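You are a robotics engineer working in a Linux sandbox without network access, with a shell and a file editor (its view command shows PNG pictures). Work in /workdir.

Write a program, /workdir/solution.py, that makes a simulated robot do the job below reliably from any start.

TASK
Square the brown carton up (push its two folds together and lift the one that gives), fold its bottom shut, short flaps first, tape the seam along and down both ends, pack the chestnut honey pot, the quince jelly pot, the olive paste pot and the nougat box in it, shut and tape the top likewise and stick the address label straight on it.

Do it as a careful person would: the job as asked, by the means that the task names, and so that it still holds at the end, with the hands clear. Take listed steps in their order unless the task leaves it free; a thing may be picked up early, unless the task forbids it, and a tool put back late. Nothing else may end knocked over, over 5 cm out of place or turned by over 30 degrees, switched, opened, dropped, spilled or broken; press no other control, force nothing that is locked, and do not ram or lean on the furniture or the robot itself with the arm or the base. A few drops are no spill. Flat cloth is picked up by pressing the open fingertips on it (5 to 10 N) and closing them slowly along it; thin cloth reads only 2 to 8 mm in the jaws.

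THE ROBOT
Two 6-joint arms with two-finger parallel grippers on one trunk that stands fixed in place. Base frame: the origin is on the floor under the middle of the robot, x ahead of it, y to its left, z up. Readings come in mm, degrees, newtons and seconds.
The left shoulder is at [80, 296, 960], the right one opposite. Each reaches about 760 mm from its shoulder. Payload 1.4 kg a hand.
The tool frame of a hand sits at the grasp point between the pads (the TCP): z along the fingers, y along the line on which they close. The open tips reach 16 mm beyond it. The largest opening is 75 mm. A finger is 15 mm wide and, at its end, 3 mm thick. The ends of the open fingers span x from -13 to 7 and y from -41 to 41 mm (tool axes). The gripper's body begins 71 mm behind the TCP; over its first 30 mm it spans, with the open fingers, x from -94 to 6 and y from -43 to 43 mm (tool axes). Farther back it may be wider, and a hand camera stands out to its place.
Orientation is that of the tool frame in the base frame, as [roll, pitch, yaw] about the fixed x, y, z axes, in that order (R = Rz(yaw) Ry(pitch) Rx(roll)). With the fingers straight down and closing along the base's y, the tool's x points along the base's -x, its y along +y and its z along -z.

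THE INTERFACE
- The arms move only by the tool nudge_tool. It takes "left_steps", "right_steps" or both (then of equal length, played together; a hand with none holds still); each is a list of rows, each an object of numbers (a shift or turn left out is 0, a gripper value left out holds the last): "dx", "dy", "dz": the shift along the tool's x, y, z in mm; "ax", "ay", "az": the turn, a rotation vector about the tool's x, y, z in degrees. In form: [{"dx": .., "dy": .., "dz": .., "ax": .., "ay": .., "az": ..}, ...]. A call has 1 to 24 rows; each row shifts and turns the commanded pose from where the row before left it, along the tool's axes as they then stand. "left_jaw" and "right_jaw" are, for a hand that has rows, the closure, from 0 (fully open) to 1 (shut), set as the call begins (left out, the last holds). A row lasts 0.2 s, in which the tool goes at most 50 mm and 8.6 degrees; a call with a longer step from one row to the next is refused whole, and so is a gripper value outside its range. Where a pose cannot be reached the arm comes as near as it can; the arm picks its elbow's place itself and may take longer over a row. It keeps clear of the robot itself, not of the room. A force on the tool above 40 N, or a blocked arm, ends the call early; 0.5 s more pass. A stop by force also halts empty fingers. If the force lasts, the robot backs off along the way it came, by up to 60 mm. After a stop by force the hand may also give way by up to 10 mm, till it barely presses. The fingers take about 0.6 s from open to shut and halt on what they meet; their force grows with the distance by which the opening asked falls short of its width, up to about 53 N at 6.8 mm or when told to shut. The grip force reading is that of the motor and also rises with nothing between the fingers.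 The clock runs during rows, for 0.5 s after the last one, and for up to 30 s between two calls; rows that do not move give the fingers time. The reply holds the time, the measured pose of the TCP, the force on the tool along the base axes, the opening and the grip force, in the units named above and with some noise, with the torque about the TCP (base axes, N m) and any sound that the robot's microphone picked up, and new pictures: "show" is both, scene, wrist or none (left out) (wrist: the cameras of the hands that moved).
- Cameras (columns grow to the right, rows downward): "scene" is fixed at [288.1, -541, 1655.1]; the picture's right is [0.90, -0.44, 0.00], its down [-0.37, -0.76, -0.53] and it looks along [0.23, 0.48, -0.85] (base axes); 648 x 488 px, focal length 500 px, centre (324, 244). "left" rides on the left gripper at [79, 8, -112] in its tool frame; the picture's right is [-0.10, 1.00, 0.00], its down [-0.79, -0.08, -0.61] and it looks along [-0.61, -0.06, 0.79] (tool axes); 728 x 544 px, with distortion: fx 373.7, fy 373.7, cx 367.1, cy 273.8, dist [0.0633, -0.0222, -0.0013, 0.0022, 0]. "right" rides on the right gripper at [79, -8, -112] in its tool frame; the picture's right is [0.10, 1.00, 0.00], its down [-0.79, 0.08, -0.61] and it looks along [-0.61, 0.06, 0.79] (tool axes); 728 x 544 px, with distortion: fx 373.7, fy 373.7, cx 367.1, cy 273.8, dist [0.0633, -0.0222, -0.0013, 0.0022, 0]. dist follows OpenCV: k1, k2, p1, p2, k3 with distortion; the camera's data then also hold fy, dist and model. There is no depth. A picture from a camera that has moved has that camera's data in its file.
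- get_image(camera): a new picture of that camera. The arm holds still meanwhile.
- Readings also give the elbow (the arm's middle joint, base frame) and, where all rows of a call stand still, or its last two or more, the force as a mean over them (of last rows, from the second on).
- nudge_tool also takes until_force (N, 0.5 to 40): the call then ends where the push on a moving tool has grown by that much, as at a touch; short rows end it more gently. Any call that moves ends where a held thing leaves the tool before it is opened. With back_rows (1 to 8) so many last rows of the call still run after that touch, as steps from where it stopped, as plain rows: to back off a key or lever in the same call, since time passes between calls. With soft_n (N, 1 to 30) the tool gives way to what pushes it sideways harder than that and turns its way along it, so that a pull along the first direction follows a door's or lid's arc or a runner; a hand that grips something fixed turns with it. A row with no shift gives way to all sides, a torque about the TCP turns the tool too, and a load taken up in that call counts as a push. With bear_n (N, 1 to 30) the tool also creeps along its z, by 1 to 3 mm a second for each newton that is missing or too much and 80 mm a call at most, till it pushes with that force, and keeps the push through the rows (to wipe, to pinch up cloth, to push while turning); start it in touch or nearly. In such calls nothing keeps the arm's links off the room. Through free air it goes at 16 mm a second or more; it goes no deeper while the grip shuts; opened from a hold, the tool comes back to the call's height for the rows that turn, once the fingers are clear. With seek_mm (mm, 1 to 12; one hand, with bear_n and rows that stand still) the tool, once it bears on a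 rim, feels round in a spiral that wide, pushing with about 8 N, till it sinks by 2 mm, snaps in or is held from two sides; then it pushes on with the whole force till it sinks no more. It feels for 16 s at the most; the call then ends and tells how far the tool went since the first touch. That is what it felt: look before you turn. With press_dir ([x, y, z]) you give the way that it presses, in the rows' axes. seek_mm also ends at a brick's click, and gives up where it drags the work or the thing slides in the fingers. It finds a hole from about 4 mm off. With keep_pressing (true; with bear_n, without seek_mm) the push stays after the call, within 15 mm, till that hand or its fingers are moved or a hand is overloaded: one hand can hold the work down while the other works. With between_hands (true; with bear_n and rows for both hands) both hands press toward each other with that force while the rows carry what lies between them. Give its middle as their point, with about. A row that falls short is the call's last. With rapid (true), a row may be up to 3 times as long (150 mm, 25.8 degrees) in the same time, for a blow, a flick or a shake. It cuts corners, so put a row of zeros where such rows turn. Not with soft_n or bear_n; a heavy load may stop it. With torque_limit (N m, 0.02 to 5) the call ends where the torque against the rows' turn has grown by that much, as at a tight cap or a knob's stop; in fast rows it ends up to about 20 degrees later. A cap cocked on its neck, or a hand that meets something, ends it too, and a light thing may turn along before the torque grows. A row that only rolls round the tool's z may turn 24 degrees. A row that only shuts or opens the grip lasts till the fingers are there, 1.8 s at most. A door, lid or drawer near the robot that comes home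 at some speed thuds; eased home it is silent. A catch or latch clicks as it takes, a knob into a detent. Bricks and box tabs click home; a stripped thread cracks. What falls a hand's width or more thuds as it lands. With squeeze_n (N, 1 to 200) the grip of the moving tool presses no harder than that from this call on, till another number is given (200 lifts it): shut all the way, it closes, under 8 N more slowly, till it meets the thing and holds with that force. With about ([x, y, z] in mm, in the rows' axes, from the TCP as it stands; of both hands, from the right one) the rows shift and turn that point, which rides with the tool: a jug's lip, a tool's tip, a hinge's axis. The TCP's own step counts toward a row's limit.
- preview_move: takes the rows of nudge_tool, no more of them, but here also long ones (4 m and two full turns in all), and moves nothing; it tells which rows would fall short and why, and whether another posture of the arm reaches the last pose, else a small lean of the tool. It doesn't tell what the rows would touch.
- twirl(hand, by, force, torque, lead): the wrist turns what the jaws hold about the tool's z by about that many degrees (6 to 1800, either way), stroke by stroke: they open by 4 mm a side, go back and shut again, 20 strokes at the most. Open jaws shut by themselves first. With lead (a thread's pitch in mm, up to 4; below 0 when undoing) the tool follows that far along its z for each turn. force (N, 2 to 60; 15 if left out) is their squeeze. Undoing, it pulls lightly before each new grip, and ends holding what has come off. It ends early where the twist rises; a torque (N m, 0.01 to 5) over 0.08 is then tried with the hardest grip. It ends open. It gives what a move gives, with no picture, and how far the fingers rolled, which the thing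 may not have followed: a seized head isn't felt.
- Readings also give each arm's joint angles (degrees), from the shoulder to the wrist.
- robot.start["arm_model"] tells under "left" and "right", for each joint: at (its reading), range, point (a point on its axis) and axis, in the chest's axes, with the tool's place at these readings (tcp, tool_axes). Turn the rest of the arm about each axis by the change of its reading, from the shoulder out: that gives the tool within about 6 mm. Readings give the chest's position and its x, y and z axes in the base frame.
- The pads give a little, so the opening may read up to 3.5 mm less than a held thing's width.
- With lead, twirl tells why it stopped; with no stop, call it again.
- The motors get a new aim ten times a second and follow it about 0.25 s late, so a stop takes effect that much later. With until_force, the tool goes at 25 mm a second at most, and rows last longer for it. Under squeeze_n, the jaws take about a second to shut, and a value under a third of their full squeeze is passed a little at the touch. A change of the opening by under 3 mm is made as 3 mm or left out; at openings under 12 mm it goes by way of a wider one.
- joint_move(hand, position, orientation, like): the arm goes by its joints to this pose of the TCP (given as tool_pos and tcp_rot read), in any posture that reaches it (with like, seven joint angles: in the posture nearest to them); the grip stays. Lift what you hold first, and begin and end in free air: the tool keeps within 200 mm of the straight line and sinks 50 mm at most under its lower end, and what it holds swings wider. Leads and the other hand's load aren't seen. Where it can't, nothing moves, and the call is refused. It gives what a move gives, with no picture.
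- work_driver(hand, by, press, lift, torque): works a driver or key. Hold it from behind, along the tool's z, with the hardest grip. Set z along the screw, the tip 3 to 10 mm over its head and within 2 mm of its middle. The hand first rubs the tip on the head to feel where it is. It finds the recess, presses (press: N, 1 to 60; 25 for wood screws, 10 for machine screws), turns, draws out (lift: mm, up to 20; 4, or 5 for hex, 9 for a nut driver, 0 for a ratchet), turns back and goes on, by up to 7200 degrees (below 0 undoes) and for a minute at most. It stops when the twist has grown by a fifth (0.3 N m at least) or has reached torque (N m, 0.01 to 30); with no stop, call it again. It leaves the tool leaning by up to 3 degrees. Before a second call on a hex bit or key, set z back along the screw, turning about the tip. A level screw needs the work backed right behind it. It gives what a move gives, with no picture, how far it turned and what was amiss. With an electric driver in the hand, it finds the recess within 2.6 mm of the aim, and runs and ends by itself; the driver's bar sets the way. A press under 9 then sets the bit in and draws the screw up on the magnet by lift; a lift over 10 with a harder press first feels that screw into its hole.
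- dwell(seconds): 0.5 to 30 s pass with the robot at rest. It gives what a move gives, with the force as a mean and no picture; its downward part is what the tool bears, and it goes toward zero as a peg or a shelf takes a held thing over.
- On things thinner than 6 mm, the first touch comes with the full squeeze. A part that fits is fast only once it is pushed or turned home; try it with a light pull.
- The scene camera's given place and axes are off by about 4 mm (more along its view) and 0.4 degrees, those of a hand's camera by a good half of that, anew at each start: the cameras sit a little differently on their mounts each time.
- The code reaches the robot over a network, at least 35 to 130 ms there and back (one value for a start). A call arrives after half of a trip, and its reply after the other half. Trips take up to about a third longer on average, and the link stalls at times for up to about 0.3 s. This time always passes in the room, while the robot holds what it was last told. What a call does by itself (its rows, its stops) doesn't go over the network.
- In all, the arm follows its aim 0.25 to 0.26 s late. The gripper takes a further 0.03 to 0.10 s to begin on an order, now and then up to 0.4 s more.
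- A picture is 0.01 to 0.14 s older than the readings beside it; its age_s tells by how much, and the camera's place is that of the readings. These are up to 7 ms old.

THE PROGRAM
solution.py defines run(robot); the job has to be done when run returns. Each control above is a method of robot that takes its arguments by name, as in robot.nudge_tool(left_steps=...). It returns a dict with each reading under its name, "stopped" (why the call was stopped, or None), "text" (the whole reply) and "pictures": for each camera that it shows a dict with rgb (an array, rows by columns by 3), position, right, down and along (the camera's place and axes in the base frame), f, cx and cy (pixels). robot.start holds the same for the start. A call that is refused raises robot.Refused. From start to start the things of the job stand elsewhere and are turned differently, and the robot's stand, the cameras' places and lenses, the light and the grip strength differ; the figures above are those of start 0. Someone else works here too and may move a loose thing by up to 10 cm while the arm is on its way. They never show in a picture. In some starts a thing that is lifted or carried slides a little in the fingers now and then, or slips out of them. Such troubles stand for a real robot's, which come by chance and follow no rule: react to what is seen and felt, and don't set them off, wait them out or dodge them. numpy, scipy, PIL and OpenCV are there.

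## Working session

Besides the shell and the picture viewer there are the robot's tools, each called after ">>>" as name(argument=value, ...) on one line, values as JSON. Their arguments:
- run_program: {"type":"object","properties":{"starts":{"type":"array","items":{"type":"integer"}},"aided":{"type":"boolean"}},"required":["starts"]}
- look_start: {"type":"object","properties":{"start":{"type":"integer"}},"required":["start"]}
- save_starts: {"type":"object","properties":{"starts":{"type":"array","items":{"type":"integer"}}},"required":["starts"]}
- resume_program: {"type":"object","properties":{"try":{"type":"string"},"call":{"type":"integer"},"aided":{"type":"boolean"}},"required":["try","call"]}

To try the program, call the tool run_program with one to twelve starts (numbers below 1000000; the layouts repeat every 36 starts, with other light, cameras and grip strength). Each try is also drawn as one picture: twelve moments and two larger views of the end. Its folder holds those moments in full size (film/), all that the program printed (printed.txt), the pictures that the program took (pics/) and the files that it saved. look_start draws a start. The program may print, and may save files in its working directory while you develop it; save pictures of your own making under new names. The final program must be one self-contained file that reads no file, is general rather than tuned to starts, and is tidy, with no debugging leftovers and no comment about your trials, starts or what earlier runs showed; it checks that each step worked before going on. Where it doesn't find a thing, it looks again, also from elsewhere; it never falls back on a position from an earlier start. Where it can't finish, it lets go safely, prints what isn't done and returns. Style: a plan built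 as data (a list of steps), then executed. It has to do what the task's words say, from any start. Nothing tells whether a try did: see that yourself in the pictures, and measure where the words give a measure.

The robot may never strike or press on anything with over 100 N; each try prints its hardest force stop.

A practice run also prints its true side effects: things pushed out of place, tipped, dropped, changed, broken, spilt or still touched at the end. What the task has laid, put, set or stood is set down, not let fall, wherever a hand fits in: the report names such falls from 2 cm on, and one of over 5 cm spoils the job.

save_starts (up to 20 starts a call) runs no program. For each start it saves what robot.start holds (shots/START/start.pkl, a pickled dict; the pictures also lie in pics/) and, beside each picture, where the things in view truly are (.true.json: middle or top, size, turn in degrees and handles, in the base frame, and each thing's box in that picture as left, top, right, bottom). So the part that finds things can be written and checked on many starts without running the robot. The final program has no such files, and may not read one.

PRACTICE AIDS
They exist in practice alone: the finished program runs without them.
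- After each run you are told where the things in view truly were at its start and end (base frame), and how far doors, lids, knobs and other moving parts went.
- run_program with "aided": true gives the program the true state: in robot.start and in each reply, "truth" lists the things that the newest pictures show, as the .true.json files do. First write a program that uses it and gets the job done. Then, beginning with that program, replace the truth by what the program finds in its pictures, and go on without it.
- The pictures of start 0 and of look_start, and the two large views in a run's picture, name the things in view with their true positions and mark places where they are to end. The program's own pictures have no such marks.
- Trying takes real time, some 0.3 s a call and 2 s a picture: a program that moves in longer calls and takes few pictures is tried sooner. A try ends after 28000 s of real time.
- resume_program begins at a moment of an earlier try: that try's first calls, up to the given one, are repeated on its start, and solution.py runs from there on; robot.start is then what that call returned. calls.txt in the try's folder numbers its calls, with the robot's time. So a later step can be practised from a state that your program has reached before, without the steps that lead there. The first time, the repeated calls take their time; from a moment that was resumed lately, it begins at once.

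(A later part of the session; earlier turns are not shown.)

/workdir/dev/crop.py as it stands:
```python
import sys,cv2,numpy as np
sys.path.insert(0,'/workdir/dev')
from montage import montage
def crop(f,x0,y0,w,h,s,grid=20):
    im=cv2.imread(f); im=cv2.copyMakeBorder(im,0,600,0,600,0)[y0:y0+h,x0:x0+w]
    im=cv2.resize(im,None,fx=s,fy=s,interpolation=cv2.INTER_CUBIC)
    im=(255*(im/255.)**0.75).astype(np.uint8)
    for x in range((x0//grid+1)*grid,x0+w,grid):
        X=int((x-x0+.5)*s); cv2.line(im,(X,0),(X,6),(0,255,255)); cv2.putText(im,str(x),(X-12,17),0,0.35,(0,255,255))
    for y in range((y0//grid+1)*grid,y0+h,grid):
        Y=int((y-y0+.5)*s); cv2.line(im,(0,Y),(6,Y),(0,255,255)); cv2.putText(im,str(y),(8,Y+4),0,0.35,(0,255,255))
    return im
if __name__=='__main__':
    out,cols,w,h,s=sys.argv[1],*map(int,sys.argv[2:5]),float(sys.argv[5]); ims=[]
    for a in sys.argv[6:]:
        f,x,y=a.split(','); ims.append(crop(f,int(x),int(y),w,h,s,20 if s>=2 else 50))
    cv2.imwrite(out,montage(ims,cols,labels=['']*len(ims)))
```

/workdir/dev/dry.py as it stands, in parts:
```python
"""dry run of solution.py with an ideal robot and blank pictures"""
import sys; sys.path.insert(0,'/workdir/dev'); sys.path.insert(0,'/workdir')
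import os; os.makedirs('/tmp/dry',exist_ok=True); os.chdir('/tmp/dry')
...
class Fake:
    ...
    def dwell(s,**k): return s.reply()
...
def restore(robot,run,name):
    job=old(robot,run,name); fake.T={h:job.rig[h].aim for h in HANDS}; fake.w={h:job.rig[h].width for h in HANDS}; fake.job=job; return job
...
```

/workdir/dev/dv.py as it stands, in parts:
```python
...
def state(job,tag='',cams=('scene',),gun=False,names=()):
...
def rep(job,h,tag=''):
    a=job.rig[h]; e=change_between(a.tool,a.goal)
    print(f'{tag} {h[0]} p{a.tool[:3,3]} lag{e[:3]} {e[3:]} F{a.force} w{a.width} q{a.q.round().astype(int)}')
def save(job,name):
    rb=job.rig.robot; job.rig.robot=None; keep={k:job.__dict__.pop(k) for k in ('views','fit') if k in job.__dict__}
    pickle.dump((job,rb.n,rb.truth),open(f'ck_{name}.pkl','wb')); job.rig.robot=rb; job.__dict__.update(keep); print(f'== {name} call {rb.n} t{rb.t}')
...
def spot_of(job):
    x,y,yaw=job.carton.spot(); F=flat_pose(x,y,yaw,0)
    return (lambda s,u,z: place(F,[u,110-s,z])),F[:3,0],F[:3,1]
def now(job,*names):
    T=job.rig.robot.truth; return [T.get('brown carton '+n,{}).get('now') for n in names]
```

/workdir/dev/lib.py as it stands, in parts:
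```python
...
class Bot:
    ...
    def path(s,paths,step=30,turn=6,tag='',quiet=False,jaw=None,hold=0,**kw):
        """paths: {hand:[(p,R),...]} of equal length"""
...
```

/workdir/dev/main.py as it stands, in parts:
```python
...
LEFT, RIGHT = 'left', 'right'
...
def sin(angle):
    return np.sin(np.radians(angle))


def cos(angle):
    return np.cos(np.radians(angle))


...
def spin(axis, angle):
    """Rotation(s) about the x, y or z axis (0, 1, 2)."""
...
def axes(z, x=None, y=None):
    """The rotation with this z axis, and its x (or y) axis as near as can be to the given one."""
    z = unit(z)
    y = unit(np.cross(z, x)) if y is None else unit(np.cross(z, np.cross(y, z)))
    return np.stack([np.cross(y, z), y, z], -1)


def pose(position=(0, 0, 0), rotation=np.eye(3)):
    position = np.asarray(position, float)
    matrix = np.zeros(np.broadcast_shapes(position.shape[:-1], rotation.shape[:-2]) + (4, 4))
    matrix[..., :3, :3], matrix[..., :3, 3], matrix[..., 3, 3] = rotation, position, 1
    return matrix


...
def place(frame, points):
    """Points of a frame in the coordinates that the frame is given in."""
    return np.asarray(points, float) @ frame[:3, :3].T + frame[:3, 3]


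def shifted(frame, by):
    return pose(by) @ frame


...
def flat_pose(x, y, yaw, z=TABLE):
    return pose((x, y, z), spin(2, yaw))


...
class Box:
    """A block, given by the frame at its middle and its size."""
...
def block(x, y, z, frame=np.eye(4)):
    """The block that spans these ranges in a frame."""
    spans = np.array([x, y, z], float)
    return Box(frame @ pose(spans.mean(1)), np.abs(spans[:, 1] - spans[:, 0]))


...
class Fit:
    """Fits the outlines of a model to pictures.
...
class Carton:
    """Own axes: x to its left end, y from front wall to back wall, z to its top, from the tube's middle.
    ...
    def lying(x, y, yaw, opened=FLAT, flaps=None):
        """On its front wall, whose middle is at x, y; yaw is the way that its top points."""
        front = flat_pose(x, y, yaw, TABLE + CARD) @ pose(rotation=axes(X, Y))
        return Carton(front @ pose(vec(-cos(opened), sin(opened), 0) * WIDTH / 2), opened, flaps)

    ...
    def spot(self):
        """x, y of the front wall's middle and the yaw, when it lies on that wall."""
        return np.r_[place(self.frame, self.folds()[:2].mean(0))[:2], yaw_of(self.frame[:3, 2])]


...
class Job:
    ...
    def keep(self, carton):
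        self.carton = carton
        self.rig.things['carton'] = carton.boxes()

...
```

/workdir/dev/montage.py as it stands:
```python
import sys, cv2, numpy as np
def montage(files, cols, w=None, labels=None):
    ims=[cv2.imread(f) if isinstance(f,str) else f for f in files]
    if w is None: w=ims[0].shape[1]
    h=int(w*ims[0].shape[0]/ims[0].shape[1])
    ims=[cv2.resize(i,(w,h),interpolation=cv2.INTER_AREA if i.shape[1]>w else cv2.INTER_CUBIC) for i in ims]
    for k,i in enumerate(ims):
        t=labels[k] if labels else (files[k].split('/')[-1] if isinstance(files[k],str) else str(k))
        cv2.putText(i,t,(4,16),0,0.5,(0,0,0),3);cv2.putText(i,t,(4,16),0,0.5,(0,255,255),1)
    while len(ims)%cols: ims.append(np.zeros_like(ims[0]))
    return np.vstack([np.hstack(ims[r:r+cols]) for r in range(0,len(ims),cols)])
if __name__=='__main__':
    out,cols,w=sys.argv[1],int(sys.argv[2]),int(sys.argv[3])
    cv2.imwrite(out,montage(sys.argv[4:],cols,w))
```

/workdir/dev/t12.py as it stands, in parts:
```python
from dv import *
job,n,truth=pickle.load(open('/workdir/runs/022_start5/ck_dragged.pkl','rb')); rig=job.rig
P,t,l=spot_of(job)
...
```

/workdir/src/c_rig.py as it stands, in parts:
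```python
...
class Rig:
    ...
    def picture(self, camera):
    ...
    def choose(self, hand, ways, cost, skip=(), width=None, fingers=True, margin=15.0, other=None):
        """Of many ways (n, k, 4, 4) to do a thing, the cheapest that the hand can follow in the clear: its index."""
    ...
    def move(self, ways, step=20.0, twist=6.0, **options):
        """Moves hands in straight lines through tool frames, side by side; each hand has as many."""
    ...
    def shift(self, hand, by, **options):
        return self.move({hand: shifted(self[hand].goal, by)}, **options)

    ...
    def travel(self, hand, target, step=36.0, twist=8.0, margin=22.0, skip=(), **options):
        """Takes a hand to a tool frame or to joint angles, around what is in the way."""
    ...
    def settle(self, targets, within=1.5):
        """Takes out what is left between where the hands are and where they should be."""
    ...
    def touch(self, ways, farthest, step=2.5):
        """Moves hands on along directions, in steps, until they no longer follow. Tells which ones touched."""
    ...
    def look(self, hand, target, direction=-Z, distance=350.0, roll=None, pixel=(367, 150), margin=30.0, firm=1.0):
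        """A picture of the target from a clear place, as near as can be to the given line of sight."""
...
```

>>> resume_program(try="026_start5", call=67, aided=true)

```text
start 5: the program ran to its end; ended at 123 s after 21 calls; force stops 0; side effects: pacco front bottom is still touched; picture: runs/027_start5/film.png
truly, at the start (base frame, mm): brown carton middle [368.0, -72.0, 722.0], turned -85.0 degrees; chestnut honey pot middle [424.0, 147.0, 753.0], turned -100.0 degrees; brown carton inside top [324.0, -76.0, 803.0], turned -85.0 degrees; quince jelly pot middle [435.0, 317.0, 753.0], turned -91.0 degrees; olive paste pot middle [496.0, 233.0, 753.0], turned 62.0 degrees; nougat box middle [328.0, 273.0, 755.0], turned -130.0 degrees; address label middle [591.0, 113.0, 795.0], turned -116.0 degrees; brown carton left bottom flap middle [279.0, -49.0, 728.0], turned to 0.0 degrees (shut 90.0, open 0.0); brown carton front bottom flap middle [277.0, -79.0, 722.0], turned to 0.0 degrees (shut 90.0, open 0.0); brown carton left wall middle [366.0, -42.0, 728.0], turned to 2.0 degrees (shut 90.0, open 0.0); brown carton left top flap middle [453.0, -35.0, 728.0], turned to 0.0 degrees (shut 90.0, open 0.0); brown carton back bottom flap middle [290.0, -239.0, 731.0], turned to 0.0 degrees (shut 90.0, open 0.0); brown carton front top flap middle [459.0, -65.0, 722.0], turned to 0.0 degrees (shut 90.0, open 0.0); brown carton back wall middle [381.0, -232.0, 731.0], turned to 178.0 degrees (shut 90.0, open 0.0); brown carton right bottom flap middle [296.0, -269.0, 725.0], turned to -0.0 degrees (shut 90.0, open 0.0); brown carton right wall middle [383.0, -262.0, 725.0], turned to 2.0 degrees (shut 90.0, open 0.0)
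truly, at the end (base frame, mm): brown carton middle [453.0, -74.0, 722.0], turned -84.0 degrees; chestnut honey pot middle [424.0, 147.0, 753.0], turned -100.0 degrees; brown carton inside top [408.0, -79.0, 804.0], turned -84.0 degrees; quince jelly pot middle [435.0, 317.0, 753.0], turned -91.0 degrees; olive paste pot middle [496.0, 233.0, 753.0], turned 62.0 degrees; nougat box middle [328.0, 273.0, 755.0], turned -130.0 degrees; address label middle [591.0, 113.0, 795.0], turned -116.0 degrees; brown carton front bottom flap middle [362.0, -83.0, 722.0], turned to -0.0 degrees (shut 90.0, open 0.0); brown carton left bottom flap middle [363.0, -53.0, 728.0], turned to 0.2 degrees (shut 90.0, open 0.0); brown carton right wall middle [472.0, -263.0, 725.0], turned to 2.0 degrees (shut 90.0, open 0.0); brown carton right bottom flap middle [385.0, -272.0, 724.0], turned to -0.1 degrees (shut 90.0, open 0.0); brown carton back bottom flap middle [378.0, -243.0, 731.0], turned to 0.5 degrees (shut 90.0, open 0.0); brown carton back wall middle [469.0, -233.0, 731.0], turned to 178.0 degrees (shut 90.0, open 0.0); brown carton left wall middle [450.0, -44.0, 728.0], turned to 2.0 degrees (shut 90.0, open 0.0); brown carton right top flap middle [559.0, -254.0, 725.0], turned to -0.0 degrees (shut 90.0, open 0.0); brown carton back top flap middle [560.0, -224.0, 731.0], turned to 0.0 degrees (shut 90.0, open 0.0)
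truly, parts that move: brown carton left bottom flap turns from 90 (shut) to 0 (open) degrees: 0 at the start, 0 to 0.2 on the way, 0.2 at the end; brown carton front bottom flap turns from 90 (shut) to 0 (open) degrees: 0 at the start, 0 to 0 on the way, -0 at the end; brown carton left wall turns from 90 (shut) to 0 (open) degrees: 2 at the start, 2 to 3.6 on the way, 2 at the end; brown carton left top flap turns from 90 (shut) to 0 (open) degrees: 0 at the start, 0 to 0 on the way, 0 at the end; brown carton back bottom flap turns from 90 (shut) to 0 (open) degrees: 0 at the start, 0 to 0.6 on the way, 0.5 at the end; brown carton front top flap turns from 90 (shut) to 0 (open) degrees: 0 at the start, 0 to 0 on the way, 0 at the end; brown carton back wall turns from 90 (shut) to 0 (open) degrees: 178 at the start, 176.4 to 178 on the way, 178 at the end; brown carton right bottom flap turns from 90 (shut) to 0 (open) degrees: -0 at the start, -0.2 to -0 on the way, -0.1 at the end
[34.1 15.2 30.3] 21.61046373643821 -6.341850928628073 1
low r p[ 434.2 -374.6  737.8] lag[ 1.2  0.2 -1.6] [ 0.6 -0.4  0.2] F[-2.7  0.5  2. ] w0.0 q[-18  53  88  46  70 -24]
['right']
in r p[ 432.2 -354.2  734.5] lag[0.9 7.7 1.6] [ 1.8 -0.  -1.1] F[ 3.  -5.8  1.4] w0.0 q[-15  52  91  42  71 -22]
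in #80 | bB0 fB-0 lB0 rB-0 C[451, -77, 722] y-85 t0 lw2 bT0
== atfold call 80 t117.2
5 r p[ 436.4 -353.   745.1] lag[-3.3  7.1  5. ] [ 2.   1.1 -1. ] F[ 1.8 -2.1 -3.1] w0.0 q[-14  50  92  43  70 -22]
5 #82 | bB1 fB-0 lB0 rB-0 C[453, -75, 722] y-84 t0 lw3 bT0
10 r p[ 434.  -346.3  761.2] lag[-1.1  2.2  2.7] [ 0.8  0.3 -0.6] F[ 2.9 -1.4 -2. ] w0.0 q[-14  48  91  46  69 -21]
10 #84 | bB0 fB-0 lB0 rB-0 C[453, -74, 722] y-84 t0 lw2 bT0
20 r p[ 432.3 -338.6  787.9] lag[0.1 1.7 3. ] [ 0.7  0.2 -0.6] F[ 0.4  0.1 -2.1] w0.0 q[-13  44  91  49  69 -20]
20 #86 | bB0 fB-0 lB0 rB-0 C[453, -74, 722] y-84 t0 lw2 bT0
30 r p[ 430.9 -327.1  813.2] lag[0.5 2.  3. ] [ 0.7  0.1 -0.6] F[ 0.5 -1.4 -1.9] w0.0 q[-11  41  91  52  69 -18]
30 #88 | bB0 fB-0 lB0 rB-0 C[453, -74, 722] y-84 t0 lw2 bT0
 l p[ 314.3 -129.3  735.1] lag[-3.2 -1.9 -8.4] [-1.1  1.8 -0.3] F[-3.8  3.5  8.5] w0.0 q[ 70  62  75  26 120 -15]
== raised call 88 t123.3
```

```bash
cd /workdir; cat > solution.py <<'E'
import sys; sys.path.insert(0,'/workdir/dev')
from dv import *
def run(robot):
    job=restore(robot,'027_start5','atfold'); rig=job.rig
    P,t,l=spot_of(job)
    G=rig[RIGHT].goal
    for phi in (0,4,8,14,22,32):
        rig.move({RIGHT:shifted(G,l*(160*(1-cos(phi))+12)+Z*160*sin(phi))},step=6); rep(job,RIGHT,str(phi)); state(job,str(phi))
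    rep(job,LEFT); save(job,'raised')
E
python dev/dry.py
```

```text
== raised call 92 t0
DRY OK 0.0
```

>>> resume_program(try="027_start5", call=80, aided=true)

```text
start 5: the program ran to its end; ended at 125 s after 12 calls; force stops 0; side effects: pacco right is still touched; pacco front bottom is still touched; picture: runs/028_start5/film.png
truly, at the start (base frame, mm): brown carton middle [368.0, -72.0, 722.0], turned -85.0 degrees; chestnut honey pot middle [424.0, 147.0, 753.0], turned -100.0 degrees; brown carton inside top [324.0, -76.0, 803.0], turned -85.0 degrees; quince jelly pot middle [435.0, 317.0, 753.0], turned -91.0 degrees; olive paste pot middle [496.0, 233.0, 753.0], turned 62.0 degrees; nougat box middle [328.0, 273.0, 755.0], turned -130.0 degrees; address label middle [591.0, 113.0, 795.0], turned -116.0 degrees; brown carton left bottom flap middle [279.0, -49.0, 728.0], turned to 0.0 degrees (shut 90.0, open 0.0); brown carton front bottom flap middle [277.0, -79.0, 722.0], turned to 0.0 degrees (shut 90.0, open 0.0); brown carton left wall middle [366.0, -42.0, 728.0], turned to 2.0 degrees (shut 90.0, open 0.0); brown carton left top flap middle [453.0, -35.0, 728.0], turned to 0.0 degrees (shut 90.0, open 0.0); brown carton back bottom flap middle [290.0, -239.0, 731.0], turned to 0.0 degrees (shut 90.0, open 0.0); brown carton front top flap middle [459.0, -65.0, 722.0], turned to 0.0 degrees (shut 90.0, open 0.0); brown carton back wall middle [381.0, -232.0, 731.0], turned to 178.0 degrees (shut 90.0, open 0.0); brown carton right bottom flap middle [296.0, -269.0, 725.0], turned to -0.0 degrees (shut 90.0, open 0.0); brown carton right wall middle [383.0, -262.0, 725.0], turned to 2.0 degrees (shut 90.0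, open 0.0)
truly, at the end (base frame, mm): brown carton middle [448.0, -62.0, 759.0], turned -82.0 degrees; chestnut honey pot middle [424.0, 147.0, 753.0], turned -100.0 degrees; quince jelly pot middle [435.0, 317.0, 753.0], turned -91.0 degrees; olive paste pot middle [496.0, 233.0, 753.0], turned 62.0 degrees; nougat box middle [328.0, 273.0, 755.0], turned -130.0 degrees; address label middle [591.0, 113.0, 795.0], turned -116.0 degrees; brown carton front bottom flap middle [361.0, -74.0, 734.0], turned to 0.2 degrees (shut 90.0, open 0.0); brown carton right wall middle [467.0, -247.0, 786.0], turned to 17.7 degrees (shut 90.0, open 0.0); brown carton left bottom flap middle [352.0, -40.0, 762.0], turned to 0.2 degrees (shut 90.0, open 0.0); brown carton right bottom flap middle [383.0, -259.0, 762.0], turned to -0.8 degrees (shut 90.0, open 0.0); brown carton back wall middle [455.0, -213.0, 812.0], turned to 162.3 degrees (shut 90.0, open 0.0); brown carton back bottom flap middle [368.0, -226.0, 787.0], turned to 1.3 degrees (shut 90.0, open 0.0); brown carton left wall middle [436.0, -28.0, 785.0], turned to 17.7 degrees (shut 90.0, open 0.0); brown carton back top flap middle [542.0, -201.0, 837.0], turned to 0.0 degrees (shut 90.0, open 0.0); red tape gun middle [481.0, -507.0, 749.0], turned 15.0 degrees; brown carton front top flap middle [535.0, -49.0, 784.0], turned to 1.3 degrees (shut 90.0, open 0.0)
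truly, parts that move: brown carton left bottom flap turns from 90 (shut) to 0 (open) degrees: 0 at the start, 0 to 0.2 on the way, 0.2 at the end; brown carton front bottom flap turns from 90 (shut) to 0 (open) degrees: 0 at the start, -0.1 to 0.2 on the way, 0.2 at the end; brown carton left wall turns from 90 (shut) to 0 (open) degrees: 2 at the start, 2 to 17.7 on the way, 17.7 at the end; brown carton left top flap turns from 90 (shut) to 0 (open) degrees: 0 at the start, 0 to 0 on the way, 0 at the end; brown carton back bottom flap turns from 90 (shut) to 0 (open) degrees: 0 at the start, 0 to 1.3 on the way, 1.3 at the end; brown carton front top flap turns from 90 (shut) to 0 (open) degrees: 0 at the start, 0 to 1.3 on the way, 1.3 at the end; brown carton back wall turns from 90 (shut) to 0 (open) degrees: 178 at the start, 162.3 to 178 on the way, 162.3 at the end; brown carton right bottom flap turns from 90 (shut) to 0 (open) degrees: -0 at the start, -0.8 to -0 on the way, -0.8 at the end
0 r p[ 432.2 -351.7  734.2] lag[-0.1 17.1  1.9] [ 4.3  0.5 -1.6] F[ 2.7 -8.6  4.6] w0.0 q[-13  50  93  40  73 -21]
0 #82 | bB0 fB-0 lB0 rB-0 C[451, -76, 722] y-85 t0 lw2 bT0 fT0
4 r p[ 438.6 -347.7  739.7] lag[-6.5 13.6  7.6] [ 4.1  1.8 -1.4] F[ 3.1 -3.7 -4.6] w0.0 q[-13  50  93  40  72 -20]
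4 #84 | bB1 fB-0 lB0 rB-0 C[452, -71, 724] y-84 t1 lw3 bT0 fT0
8 r p[ 441.7 -346.1  750.3] lag[-9.7 13.1  8.1] [ 3.7  2.5 -1.5] F[ 3.2 -3.4 -5.2] w0.0 q[-13  48  93  41  72 -20]
8 #86 | bB1 fB-0 lB0 rB-0 C[452, -69, 738] y-83 t7 lw3 bT0 fT0
14 r p[ 442.5 -343.8  766.9] lag[-10.8  14.    7.9] [ 3.8  3.  -1.6] F[ 1.8 -4.  -3.3] w0.0 q[-12  46  93  43  72 -20]
14 #88 | bB1 fB0 lB0 rB-1 C[449, -67, 760] y-82 t17 lw3 bT0 fT0
22 r p[ 437.1 -337.5  789.5] lag[-5.9 14.6  6.6] [ 3.8  1.9 -1.7] F[ 0.5 -4.4 -3.5] w0.0 q[-12  43  93  47  72 -19]
22 #90 | bB1 fB0 lB0 rB-1 C[448, -62, 759] y-82 t16 lw9 bT0 fT1
32 r p[ 431.1 -331.1  812.6] lag[-0.9 20.8  8.3] [ 5.4  0.9 -2.3] F[ 0.9 -8.3 -2.1] w0.0 q[-10  39  92  51  74 -18]
32 #92 | bB1 fB0 lB0 rB-1 C[448, -62, 759] y-82 t16 lw18 bT0 fT1
 l p[ 314.1 -127.   732.7] lag[-3.  -4.2 -5.9] [-1.7  1.4 -0.2] F[-1.4  1.3  6. ] w0.0 q[ 69  62  75  26 120 -15]
== raised call 92 t125.3
```

```bash
cd /workdir; cat > solution.py <<'E'
import sys; sys.path.insert(0,'/workdir/dev')
from dv import *
def run(robot):
    job=restore(robot,'028_start5','raised'); rig=job.rig
    P,t,l=spot_of(job)
    G=shifted(rig[RIGHT].goal,-(l*(160*(1-cos(32)))+Z*160*sin(32)))
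    for phi in (42,55,70,82,92):
        rig.move({RIGHT:shifted(G,l*(160*(1-cos(phi)))+Z*(160*sin(phi)-phi*.15))},step=8); rep(job,RIGHT,str(phi)); state(job,str(phi))
    rep(job,LEFT); save(job,'raised')
    for k in range(4):
        rig.shift(RIGHT,-l*25,step=8); state(job,'back')
    robot.dwell(seconds=10); state(job,'later')
E
python dev/dry.py
```

```text
== raised call 102 t0
DRY OK 0.1
```

>>> resume_program(try="028_start5", call=92, aided=true)

```text
start 5: the program ran to its end; ended at 151 s after 20 calls; force stops 0; side effects: pacco right bottom is still touched; picture: runs/029_start5/film.png
truly, at the start (base frame, mm): brown carton middle [368.0, -72.0, 722.0], turned -85.0 degrees; chestnut honey pot middle [424.0, 147.0, 753.0], turned -100.0 degrees; brown carton inside top [324.0, -76.0, 803.0], turned -85.0 degrees; quince jelly pot middle [435.0, 317.0, 753.0], turned -91.0 degrees; olive paste pot middle [496.0, 233.0, 753.0], turned 62.0 degrees; nougat box middle [328.0, 273.0, 755.0], turned -130.0 degrees; address label middle [591.0, 113.0, 795.0], turned -116.0 degrees; brown carton left bottom flap middle [279.0, -49.0, 728.0], turned to 0.0 degrees (shut 90.0, open 0.0); brown carton front bottom flap middle [277.0, -79.0, 722.0], turned to 0.0 degrees (shut 90.0, open 0.0); brown carton left wall middle [366.0, -42.0, 728.0], turned to 2.0 degrees (shut 90.0, open 0.0); brown carton left top flap middle [453.0, -35.0, 728.0], turned to 0.0 degrees (shut 90.0, open 0.0); brown carton back bottom flap middle [290.0, -239.0, 731.0], turned to 0.0 degrees (shut 90.0, open 0.0); brown carton front top flap middle [459.0, -65.0, 722.0], turned to 0.0 degrees (shut 90.0, open 0.0); brown carton back wall middle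 [381.0, -232.0, 731.0], turned to 178.0 degrees (shut 90.0, open 0.0); brown carton right bottom flap middle [296.0, -269.0, 725.0], turned to -0.0 degrees (shut 90.0, open 0.0); brown carton right wall middle [383.0, -262.0, 725.0], turned to 2.0 degrees (shut 90.0, open 0.0)
truly, at the end (base frame, mm): brown carton middle [418.0, 51.0, 723.0], turned -79.0 degrees; chestnut honey pot middle [411.0, 189.0, 753.0], turned -104.0 degrees; brown carton inside top [376.0, 43.0, 806.0], turned -79.0 degrees; quince jelly pot middle [435.0, 317.0, 753.0], turned -91.0 degrees; olive paste pot middle [496.0, 233.0, 753.0], turned 62.0 degrees; nougat box middle [328.0, 273.0, 755.0], turned -130.0 degrees; address label middle [596.0, 162.0, 795.0], turned -142.0 degrees; brown carton back bottom flap middle [361.0, -121.0, 757.0], turned to -0.8 degrees (shut 90.0, open 0.0); brown carton right bottom flap middle [370.0, -151.0, 740.0], turned to 1.4 degrees (shut 90.0, open 0.0); brown carton back wall middle [450.0, -103.0, 754.0], turned to 170.4 degrees (shut 90.0, open 0.0); brown carton right wall middle [456.0, -134.0, 737.0], turned to 9.6 degrees (shut 90.0, open 0.0); brown carton front bottom flap middle [328.0, 33.0, 726.0], turned to 1.0 degrees (shut 90.0, open 0.0); brown carton left bottom flap middle [326.0, 65.0, 743.0], turned to -1.0 degrees (shut 90.0, open 0.0); brown carton back top flap middle [539.0, -85.0, 752.0], turned to -0.3 degrees (shut 90.0, open 0.0); brown carton left wall middle [412.0, 82.0, 740.0], turned to 9.6 degrees (shut 90.0, open 0.0); brown carton front top flap middle [507.0, 70.0, 722.0], turned to 1.5 degrees (shut 90.0, open 0.0)
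truly, parts that move: brown carton left bottom flap turns from 90 (shut) to 0 (open) degrees: 0 at the start, -2.7 to 0.2 on the way, -1 at the end; brown carton front bottom flap turns from 90 (shut) to 0 (open) degrees: 0 at the start, -0.1 to 5.9 on the way, 1 at the end; brown carton left wall turns from 90 (shut) to 0 (open) degrees: 2 at the start, 2 to 39.2 on the way, 9.6 at the end; brown carton left top flap turns from 90 (shut) to 0 (open) degrees: 0 at the start, -1.2 to 0 on the way, -0.9 at the end; brown carton back bottom flap turns from 90 (shut) to 0 (open) degrees: 0 at the start, -0.8 to 8.4 on the way, -0.8 at the end; brown carton front top flap turns from 90 (shut) to 0 (open) degrees: 0 at the start, 0 to 3.8 on the way, 1.5 at the end; brown carton back wall turns from 90 (shut) to 0 (open) degrees: 178 at the start, 140.8 to 178 on the way, 170.4 at the end; brown carton right bottom flap turns from 90 (shut) to 0 (open) degrees: -0 at the start, -4.6 to 1.4 on the way, 1.4 at the end
42 r p[ 428.2 -318.5  828.6] lag[ 0.6 25.   8.2] [ 6.6  0.1 -2.2] F[ 0.  -8.9 -0.8] w0.0 q[ -8  37  92  53  75 -16]
42 #94 | bB1 fB2 lB-0 rB1 C[449, -61, 753] y-81 t13 lw33 bT0 fT4
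55 r p[ 423.3 -307.7  849.2] lag[ 3.3 41.2  9.7] [11.   0.  -3.7] F[  1.5 -16.9  -0.7] w0.0 q[ -4  33  92  56  79 -14]
55 #96 | bB4 fB3 lB-0 rB-2 C[450, -62, 754] y-81 t16 lw36 bT0 fT4
70 r p[ 426.  -258.7  867.2] lag[-2.4 29.1  8.8] [ 8.4  1.1 -2.2] F[ 2.2 -9.  -1.3] w0.0 q[ 1 31 92 56 76 -6]
70 #98 | bB8 fB6 lB-3 rB-5 C[444, -17, 757] y-78 t17 lw39 bT0 fT4 lT-1
82 r p[ 422.1 -199.6  878. ] lag[-1.2  2.3  4.3] [ 0.9  0.4 -0.4] F[ 1.4 -0.7 -1.1] w0.0 q[ 7 30 93 54 69  1]
82 #100 | bB-1 fB1 lB-1 rB1 C[418, 51, 723] y-79 t2 lw10 bT-0 fT2 rT1
92 r p[ 417.2 -170.3  879.8] lag[1.5 0.8 2.5] [ 0.5 -0.4 -0.5] F[ 1.2 -0.8 -1.5] w0.0 q[11 30 92 54 69  6]
92 #102 | bB-1 fB1 lB-1 rB1 C[418, 51, 723] y-79 t2 lw10 bT-0 fT2 rT1
 l p[ 314.  -127.2  732.6] lag[-2.9 -4.  -5.9] [-1.4  1.5 -0.5] F[-2.3 -1.9  7.2] w0.0 q[ 69  62  75  26 120 -15]
== raised call 102 t133.7
back #104 | bB-1 fB1 lB-1 rB1 C[418, 51, 723] y-79 t2 lw10 bT-0 fT2 rT1
back #106 | bB-1 fB1 lB-1 rB1 C[418, 51, 723] y-79 t2 lw10 bT-0 fT2 rT1
back #108 | bB-1 fB1 lB-1 rB1 C[418, 51, 723] y-79 t2 lw10 bT-0 fT2 lT-1
back #110 | bB-1 fB1 lB-1 rB1 C[418, 51, 723] y-79 t2 lw10 bT-0 fT2
later #111 | bB-1 fB1 lB-1 rB1 C[418, 51, 723] y-79 t2 lw10 bT-0 fT2
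```

```bash
cd /workdir; f=($(ls runs/029_start5/pics/*scene.png)); echo ${#f[@]}; python dev/crop.py v/a.png 2 380 330 1.5 ${f[-10]},120,110 ${f[-9]},120,110  ${f[-8]},120,110 ${f[-7]},120,110
```

```text
11
```

View /workdir/v/a.png

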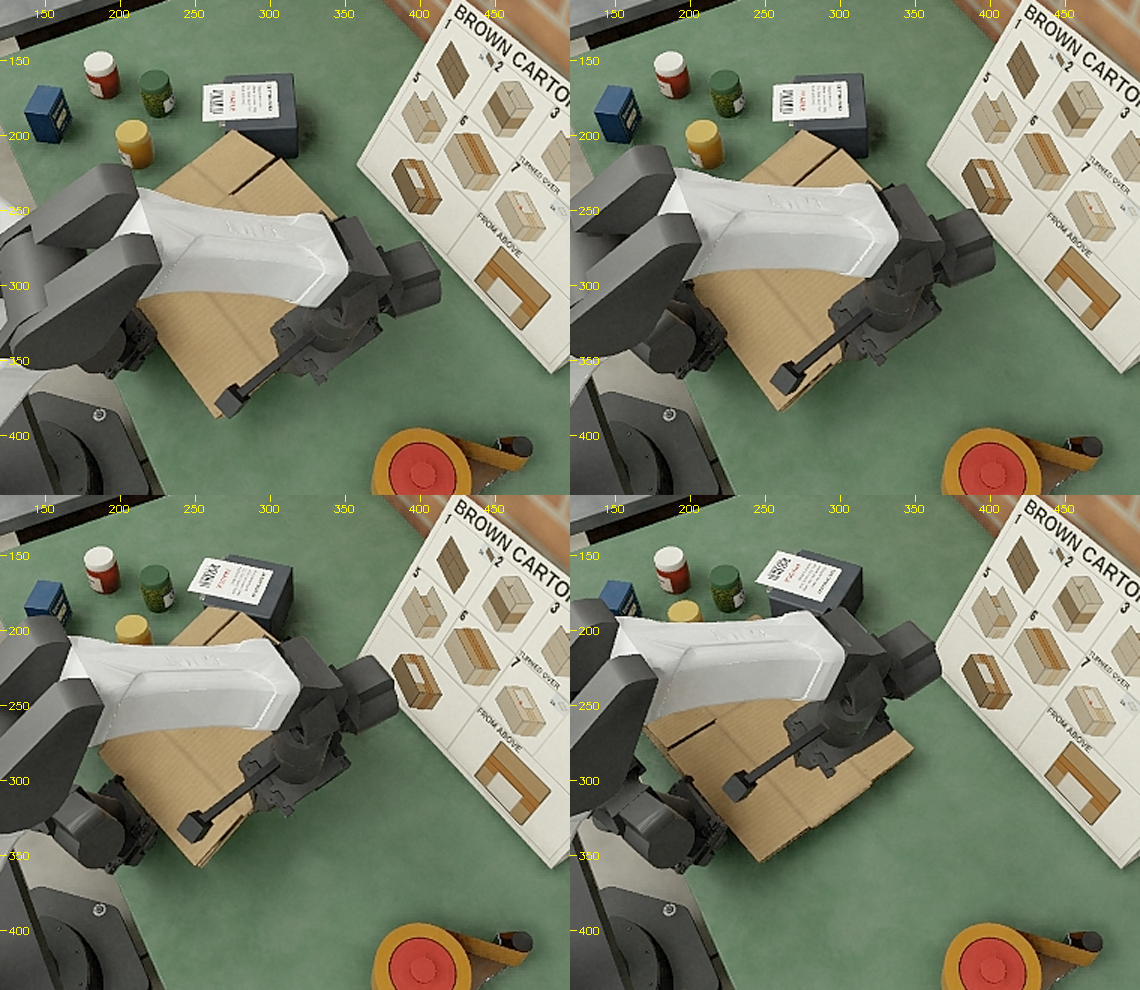

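```bash
cd /workdir; cat > solution.py <<'E'
import sys; sys.path.insert(0,'/workdir/dev')
from dv import *
def run(robot):
    job=restore(robot,'022_start5','dragged'); rig=job.rig
    rig.things['gun']=[Box(flat_pose(481,-507,15,749),(307,135,58))]
    P,t,l=spot_of(job); rig.shift(LEFT,Z*50)
    n=3000; tilt=rig.random.uniform(20,50,n); sw=rig.random.uniform(-25,25,n); sg=rig.random.choice([-1,1],n)
    d=spin(2,sw)@t; z=d*sin(tilt)[:,None]-Z*cos(tilt)[:,None]; R=axes(z,y=t*sg[:,None])
    low=np.stack([np.full(n,-1.),-sg*3.,np.full(n,15.)],1)
    at=lambda s,u,zz:pose(P(s,u,zz)-np.einsum('nij,nj->ni',R,low),R)
    W=np.stack([at(146,u,zz) for u,zz in ((-143,760),(-143,726.5),(-120,726.5))],1)
    x,y,yaw=job.carton.spot(); rig.things['sweep']=[block((-118,130),(-270,180),(770,890),flat_pose(x,y,yaw,0))]
    k=rig.choose(LEFT,W,abs(tilt-42)+abs(sw),skip=('carton','table'),width=0); print(rig.chosen,tilt[k],sw[k],sg[k]); W=W[k]; del rig.things['sweep']
    rig.travel(LEFT,W[0],jaws={LEFT:0},margin=15); rig.move({LEFT:W[1]}); rig.settle({LEFT:W[1]},1)
    rig.shift(LEFT,t*23,step=6)
    rig.shift(LEFT,-Z*14,step=3); rep(job,LEFT,'pin'); print(place(rig[LEFT].tool,low[k]))
    v=rig.look(RIGHT,P(300,-40,730),-Z,300)
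    f=Fit(flat_shape,job.carton.spot()+np.r_[t[:2]*10,0],(10,10,4),[v],24); print(f.values,f.quality)
    job.keep(Carton.lying(*f.values)); save(job,'pinned')
    P,t,l=spot_of(job)
    tilt=rig.random.uniform(10,50,n); sw=rig.random.uniform(-50,35,n)
    d=spin(2,sw)@l; z=d*sin(tilt)[:,None]-Z*cos(tilt)[:,None]; R=axes(z,y=l*sg[:,None]); 
    W=np.stack([at(s,-100,zz) for s,zz in ((395,760),(395,723),(377,723),(220,865),(150,850))],1)
    k=rig.choose(RIGHT,W,abs(tilt-40)+.3*abs(sw),skip=('carton','table'),width=0); print(rig.chosen,tilt[k],sw[k],sg[k]); W=W[k]
    rig.travel(RIGHT,W[0],jaws={RIGHT:0},margin=15); rig.move({RIGHT:W[1]}); rig.settle({RIGHT:W[1]},1); rep(job,RIGHT,'low')
    rig.shift(RIGHT,l*8); print(rig.touch({RIGHT:l},30)); rep(job,RIGHT,'in'); save(job,'atfold')
    G=rig[RIGHT].goal
    for phi in (0,5,10,20,35,55,75,90):
        rig.move({RIGHT:shifted(G,l*(160*(1-cos(phi))+12*cos(phi))+Z*(160*sin(phi)-phi*.1))},step=6); rep(job,RIGHT,str(phi)); state(job,str(phi))
    rep(job,LEFT); save(job,'raised')
E
python dev/dry.py
```

```text
[51.5  7.8 43.1] 34.07907451408836 -13.51911019795169 1
[ 312.4 -133.9  712.5]
[436.  -79.9   8.1] 1
== pinned call 63 t0
[36.9 14.3 19.1] 24.453139006534947 -4.905353043741144 1
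['right']
== atfold call 67 t0
== raised call 83 t0
DRY OK 0.5
```

>>> resume_program(try="022_start5", call=56, aided=true)

```text
start 5: the program ran to its end; ended at 132 s after 37 calls; force stops 0; side effects: pacco right bottom is still touched; pacco front bottom is still touched; picture: runs/030_start5/film.png
truly, at the start (base frame, mm): brown carton middle [368.0, -72.0, 722.0], turned -85.0 degrees; chestnut honey pot middle [424.0, 147.0, 753.0], turned -100.0 degrees; brown carton inside top [324.0, -76.0, 803.0], turned -85.0 degrees; quince jelly pot middle [435.0, 317.0, 753.0], turned -91.0 degrees; olive paste pot middle [496.0, 233.0, 753.0], turned 62.0 degrees; nougat box middle [328.0, 273.0, 755.0], turned -130.0 degrees; address label middle [591.0, 113.0, 795.0], turned -116.0 degrees; brown carton left bottom flap middle [279.0, -49.0, 728.0], turned to 0.0 degrees (shut 90.0, open 0.0); brown carton front bottom flap middle [277.0, -79.0, 722.0], turned to 0.0 degrees (shut 90.0, open 0.0); brown carton left wall middle [366.0, -42.0, 728.0], turned to 2.0 degrees (shut 90.0, open 0.0); brown carton left top flap middle [453.0, -35.0, 728.0], turned to 0.0 degrees (shut 90.0, open 0.0); brown carton back bottom flap middle [290.0, -239.0, 731.0], turned to 0.0 degrees (shut 90.0, open 0.0); brown carton front top flap middle [459.0, -65.0, 722.0], turned to 0.0 degrees (shut 90.0, open 0.0); brown carton back wall middle [381.0, -232.0, 731.0], turned to 178.0 degrees (shut 90.0, open 0.0); brown carton right bottom flap middle [296.0, -269.0, 725.0], turned to -0.0 degrees (shut 90.0, open 0.0); brown carton right wall middle [383.0, -262.0, 725.0], turned to 2.0 degrees (shut 90.0, open 0.0)
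truly, at the end (base frame, mm): brown carton middle [453.0, -69.0, 723.0], turned -84.0 degrees; chestnut honey pot middle [424.0, 147.0, 753.0], turned -100.0 degrees; brown carton inside top [406.0, -73.0, 804.0], turned -84.0 degrees; quince jelly pot middle [435.0, 317.0, 753.0], turned -91.0 degrees; olive paste pot middle [496.0, 233.0, 753.0], turned 62.0 degrees; nougat box middle [328.0, 273.0, 755.0], turned -130.0 degrees; address label middle [591.0, 113.0, 795.0], turned -116.0 degrees; brown carton front bottom flap middle [362.0, -78.0, 722.0], turned to 1.2 degrees (shut 90.0, open 0.0); brown carton right bottom flap middle [375.0, -188.0, 803.0], turned to 3.9 degrees (shut 90.0, open 0.0); brown carton back bottom flap middle [359.0, -83.0, 885.0], turned to -0.3 degrees (shut 90.0, open 0.0); brown carton right wall middle [463.0, -182.0, 805.0], turned to 88.3 degrees (shut 90.0, open 0.0); brown carton back wall middle [450.0, -73.0, 886.0], turned to 91.7 degrees (shut 90.0, open 0.0); brown carton left bottom flap middle [353.0, 31.0, 803.0], turned to 0.1 degrees (shut 90.0, open 0.0); brown carton right top flap middle [549.0, -173.0, 806.0], turned to -0.0 degrees (shut 90.0, open 0.0); brown carton left wall middle [440.0, 40.0, 805.0], turned to 88.3 degrees (shut 90.0, open 0.0); brown carton back top flap middle [540.0, -64.0, 888.0], turned to 0.0 degrees (shut 90.0, open 0.0)
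truly, parts that move: brown carton left bottom flap turns from 90 (shut) to 0 (open) degrees: 0 at the start, 0 to 0.1 on the way, 0.1 at the end; brown carton front bottom flap turns from 90 (shut) to 0 (open) degrees: 0 at the start, -0.1 to 2.9 on the way, 1.2 at the end; brown carton left wall turns from 90 (shut) to 0 (open) degrees: 2 at the start, 2 to 88.3 on the way, 88.3 at the end; brown carton left top flap turns from 90 (shut) to 0 (open) degrees: 0 at the start, 0 to 0 on the way, 0 at the end; brown carton back bottom flap turns from 90 (shut) to 0 (open) degrees: 0 at the start, -0.3 to 0.1 on the way, -0.3 at the end; brown carton front top flap turns from 90 (shut) to 0 (open) degrees: 0 at the start, 0 to 0 on the way, 0 at the end; brown carton back wall turns from 90 (shut) to 0 (open) degrees: 178 at the start, 91.7 to 178 on the way, 91.7 at the end; brown carton right bottom flap turns from 90 (shut) to 0 (open) degrees: -0 at the start, -0.1 to 4 on the way, 3.9 at the end
[51.5  7.8 43.1] 34.07907451408836 -13.51911019795169 1
pin l p[ 309.7 -130.3  734.2] lag[-0.7 -1.1 -9.8] [-1.   1.3 -0.2] F[-4.3  1.9 10.5] w0.0 q[ 71  64  72  29 123 -13]
[ 316.3 -132.3  720.6]
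[440.7 -80.    4.8] 0.972972972972973
== pinned call 65 t104.2
[29.1 14.9 26.6] 19.214040481645604 17.8371383645773 1
low r p[ 366.1 -374.8  737.2] lag[-0.2 -2.1 -0.4] [-0.5 -0.   0.6] F[-0.7 -0.1 -0.1] w0.0 q[-19  48 101  45  76 -24]
['right']
in r p[ 362.7 -356.7  735.7] lag[1.1 5.2 1.1] [ 1.  -0.2 -1. ] F[ 3.2 -4.8 -0.6] w0.0 q[-15  46 104  43  77 -22]
== atfold call 77 t117.3
0 r p[ 363.2 -353.2  735.6] lag[-0.3 13.6  1.3] [ 3.2  0.4 -1.9] F[ 2.4 -7.6  2.4] w0.0 q[-14  45 105  41  79 -21]
0 #79 | bB0 fB-0 lB0 C[451, -76, 722] y-85 t0 lw2 bT0 fT0 lT0
5 r p[ 369.5 -350.7  744.9] lag[-6.7 11.7  5.4] [ 3.2  1.8 -1.6] F[ 3.3 -3.8 -2.4] w0.0 q[-13  44 105  41  78 -20]
5 #81 | bB0 fB-0 lB0 C[453, -71, 722] y-84 t0 lw4 bT0 fT0 lT0
10 r p[ 369.7 -349.6  757.3] lag[-7.1 12.3  6.3] [ 3.2  1.8 -1.6] F[ 1.4 -2.9 -3.1] w0.0 q[-13  42 105  43  78 -20]
10 #83 | bB0 fB-0 lB0 C[453, -71, 722] y-84 t0 lw9 bT0 fT0 lT0
20 r p[ 369.1 -343.3  782.8] lag[-7.  12.6  6.8] [ 3.4  2.1 -1.7] F[ 1.2 -5.1 -3. ] w0.0 q[-12  37 105  47  78 -19]
20 #85 | bB-0 fB-0 lB0 C[453, -71, 722] y-84 t0 lw18 bT0 fT0 lT0
35 r p[ 367.8 -325.   820.2] lag[-7.2 12.1  4.9] [ 3.   2.2 -1.5] F[ 2.5 -4.1 -0.7] w0.0 q[ -9  32 104  53  77 -16]
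35 #87 | bB-0 fB-0 lB0 rB2 C[453, -70, 722] y-84 t0 lw33 bT0 lT0
55 r p[ 360.  -288.7  857.7] lag[-2.5 12.   4.7] [ 3.3  1.1 -1.3] F[ 1.8 -4.6  1. ] w0.0 q[ -3  26 104  59  77 -10]
55 #89 | bB-0 fB2 lB0 C[452, -69, 724] y-84 t2 lw52 bT0 lT0
75 r p[ 353.  -238.   882.5] lag[0.7 7.7 1.4] [ 2.1  0.  -1.1] F[-0.6 -4.2  1.4] w0.0 q[  4  23 102  62  74  -2]
75 #91 | bB-0 fB3 lB0 rB4 C[452, -69, 724] y-84 t3 lw74 bT0 rT-0
90 r p[ 350.2 -198.2  884.9] lag[0.2 6.1 2.9] [ 1.8  0.1 -0.8] F[-0.7 -3.1 -2.1] w0.0 q[ 11  23 102  60  73   5]
90 #93 | bB-0 fB1 lB0 rB4 C[453, -69, 723] y-84 t1 lw88 bT0 rT-0
 l p[ 312.5 -126.   734.2] lag[-3.4 -5.4 -9.8] [-2.   2.1 -0.4] F[-0.7  0.8  7.2] w0.0 q[ 70  64  72  30 124 -14]
== raised call 93 t132.0
```

```bash
cd /workdir; cat > solution.py <<'E'
import sys; sys.path.insert(0,'/workdir/dev')
from dv import *
def run(robot):
    job=restore(robot,'030_start5','raised'); rig=job.rig
    P,t,l=spot_of(job)
    G=shifted(rig[RIGHT].goal,-l*160-Z*151)
    for phi in (75,60,45,90,100,110,120,100,80,60):
        rig.move({RIGHT:shifted(G,l*(160*(1-cos(phi)))+Z*(160*sin(phi)-9))},step=8); state(job,str(phi)); print('      ',rig[RIGHT].force,rig[RIGHT].lag)
    rig.robot.dwell(seconds=20); state(job,'later')
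    save(job,'raised')
E
python dev/dry.py >/dev/null
```

```text
(no output)
```

>>> resume_program(try="030_start5", call=93, aided=true)

```text
start 5: the program ran to its end; ended at 174 s after 22 calls; force stops 0; side effects: pacco front bottom is still touched; pacco right bottom is still touched; picture: runs/031_start5/film.png
truly, at the start (base frame, mm): brown carton middle [368.0, -72.0, 722.0], turned -85.0 degrees; chestnut honey pot middle [424.0, 147.0, 753.0], turned -100.0 degrees; brown carton inside top [324.0, -76.0, 803.0], turned -85.0 degrees; quince jelly pot middle [435.0, 317.0, 753.0], turned -91.0 degrees; olive paste pot middle [496.0, 233.0, 753.0], turned 62.0 degrees; nougat box middle [328.0, 273.0, 755.0], turned -130.0 degrees; address label middle [591.0, 113.0, 795.0], turned -116.0 degrees; brown carton left bottom flap middle [279.0, -49.0, 728.0], turned to 0.0 degrees (shut 90.0, open 0.0); brown carton front bottom flap middle [277.0, -79.0, 722.0], turned to 0.0 degrees (shut 90.0, open 0.0); brown carton left wall middle [366.0, -42.0, 728.0], turned to 2.0 degrees (shut 90.0, open 0.0); brown carton left top flap middle [453.0, -35.0, 728.0], turned to 0.0 degrees (shut 90.0, open 0.0); brown carton back bottom flap middle [290.0, -239.0, 731.0], turned to 0.0 degrees (shut 90.0, open 0.0); brown carton front top flap middle [459.0, -65.0, 722.0], turned to 0.0 degrees (shut 90.0, open 0.0); brown carton back wall middle [381.0, -232.0, 731.0], turned to 178.0 degrees (shut 90.0, open 0.0); brown carton right bottom flap middle [296.0, -269.0, 725.0], turned to -0.0 degrees (shut 90.0, open 0.0); brown carton right wall middle [383.0, -262.0, 725.0], turned to 2.0 degrees (shut 90.0, open 0.0)
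truly, at the end (base frame, mm): brown carton middle [452.0, -75.0, 722.0], turned -86.0 degrees; chestnut honey pot middle [424.0, 147.0, 753.0], turned -100.0 degrees; brown carton inside top [407.0, -78.0, 804.0], turned -86.0 degrees; quince jelly pot middle [435.0, 317.0, 753.0], turned -91.0 degrees; olive paste pot middle [496.0, 233.0, 753.0], turned 62.0 degrees; nougat box middle [328.0, 273.0, 755.0], turned -130.0 degrees; address label middle [591.0, 113.0, 795.0], turned -116.0 degrees; brown carton front bottom flap middle [361.0, -81.0, 722.0], turned to -0.0 degrees (shut 90.0, open 0.0); brown carton right bottom flap middle [375.0, -227.0, 795.0], turned to 1.5 degrees (shut 90.0, open 0.0); brown carton back bottom flap middle [366.0, -152.0, 869.0], turned to -0.3 degrees (shut 90.0, open 0.0); brown carton left bottom flap middle [359.0, -5.0, 796.0], turned to 0.1 degrees (shut 90.0, open 0.0); brown carton back wall middle [457.0, -146.0, 869.0], turned to 116.6 degrees (shut 90.0, open 0.0); brown carton left wall middle [447.0, 1.0, 796.0], turned to 63.4 degrees (shut 90.0, open 0.0); brown carton back top flap middle [548.0, -140.0, 870.0], turned to -1.3 degrees (shut 90.0, open 0.0); brown carton left top flap middle [534.0, 4.0, 795.0], turned to 5.0 degrees (shut 90.0, open 0.0); red tape gun middle [481.0, -507.0, 749.0], turned 15.0 degrees
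truly, parts that move: brown carton left bottom flap turns from 90 (shut) to 0 (open) degrees: 0 at the start, 0 to 0.1 on the way, 0.1 at the end; brown carton front bottom flap turns from 90 (shut) to 0 (open) degrees: 0 at the start, -2.2 to 2.9 on the way, -0 at the end; brown carton left wall turns from 90 (shut) to 0 (open) degrees: 2 at the start, 2 to 118.1 on the way, 63.4 at the end; brown carton left top flap turns from 90 (shut) to 0 (open) degrees: 0 at the start, 0 to 5.1 on the way, 5 at the end; brown carton back bottom flap turns from 90 (shut) to 0 (open) degrees: 0 at the start, -0.3 to 0.1 on the way, -0.3 at the end; brown carton front top flap turns from 90 (shut) to 0 (open) degrees: 0 at the start, 0 to 0 on the way, 0 at the end; brown carton back wall turns from 90 (shut) to 0 (open) degrees: 178 at the start, 61.9 to 178 on the way, 116.6 at the end; brown carton right bottom flap turns from 90 (shut) to 0 (open) degrees: -0 at the start, -0.1 to 8.6 on the way, 1.5 at the end
75 #95 | bB-0 fB-0 lB0 rB4 C[453, -69, 722] y-84 t0 lw75 bT0 rT-0
       [-0.2 -0.5 -0.2] [-2.5  2.  -0.3]
60 #97 | bB-0 fB0 lB0 rB3 C[453, -69, 722] y-84 t0 lw61 bT0 lT0
       [-3.8 -0.5  0.4] [-1.1 -0.6  0.2]
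45 #99 | bB-0 fB0 lB0 rB2 C[453, -69, 722] y-84 t0 lw47 bT0 lT0
       [-0.9 -0.2  1.9] [-0.4 -0.8 -2. ]
90 #101 | bB-0 fB-1 lB0 rB4 C[453, -69, 722] y-84 t0 lw88 bT0 rT-0
       [ 1. -2. -2.] [-2.5  6.   3.4]
100 #103 | bB-0 fB-0 lB0 rB6 C[453, -69, 722] y-84 t0 lw98 bT0 rT-0
       [-0.8 -3.4 -1.3] [-0.4  7.5  0.9]
110 #105 | bB-0 fB-0 lB0 rB8 C[452, -71, 722] y-85 t0 lw107 bT-2 rT-0
       [-2.1 -4.6  0.4] [ 1.7  8.2 -0.6]
120 #107 | bB-0 fB-2 lB0 rB9 C[451, -75, 723] y-86 t1 lw118 bT-7 rT-0
       [-2.7 -4.8  3.4] [ 2.8  9.8 -1. ]
100 #109 | bB-0 fB0 lB0 rB3 C[452, -75, 722] y-86 t0 lw103 bT-1 rT-0
       [ 0.6  0.  -2.4] [-0.8  1.3  1.9]
80 #111 | bB-0 fB-0 lB0 rB2 C[452, -75, 722] y-86 t0 lw83 bT-1 rT-0
       [ 0.1 -0.7 -1.8] [-0.1 -0.2  0.5]
60 #113 | bB-0 fB-0 lB0 rB2 C[452, -75, 722] y-86 t0 lw64 bT-1 lT5
       [-3.4  0.6 -0.2] [-0.4 -2.6 -1.5]
later #115 | bB-0 fB-0 lB0 rB2 C[452, -75, 722] y-86 t0 lw63 bT-1 lT5
== raised call 115 t173.5
```

```bash
cd /workdir; cat > solution.py <<'E'
import sys; sys.path.insert(0,'/workdir/dev')
from dv import *
def run(robot):
    job=restore(robot,'030_start5','raised'); rig=job.rig
    P,t,l=spot_of(job)
    G=shifted(rig[RIGHT].goal,-l*160-Z*151); cur=[90]
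    def go(phi,show=True):
        fr=[shifted(G,l*(160*(1-cos(p)))+Z*(160*sin(p)-9)) for p in np.linspace(cur[0],phi,int(abs(phi-cur[0])/4)+2)[1:]]; cur[0]=phi
        rig.move({RIGHT:fr},step=13)
        if show: rig.picture('scene'); print(phi,now(job,'left wall','right wall','back wall'),rig[RIGHT].lag)
    for phi in (40,30,20): go(phi)
    go(90); go(105); rig.robot.dwell(seconds=30)
    for phi in (105,70,55,40,30,20): go(phi)
E
python dev/dry.py >/dev/null
```

```text
(no output)
```

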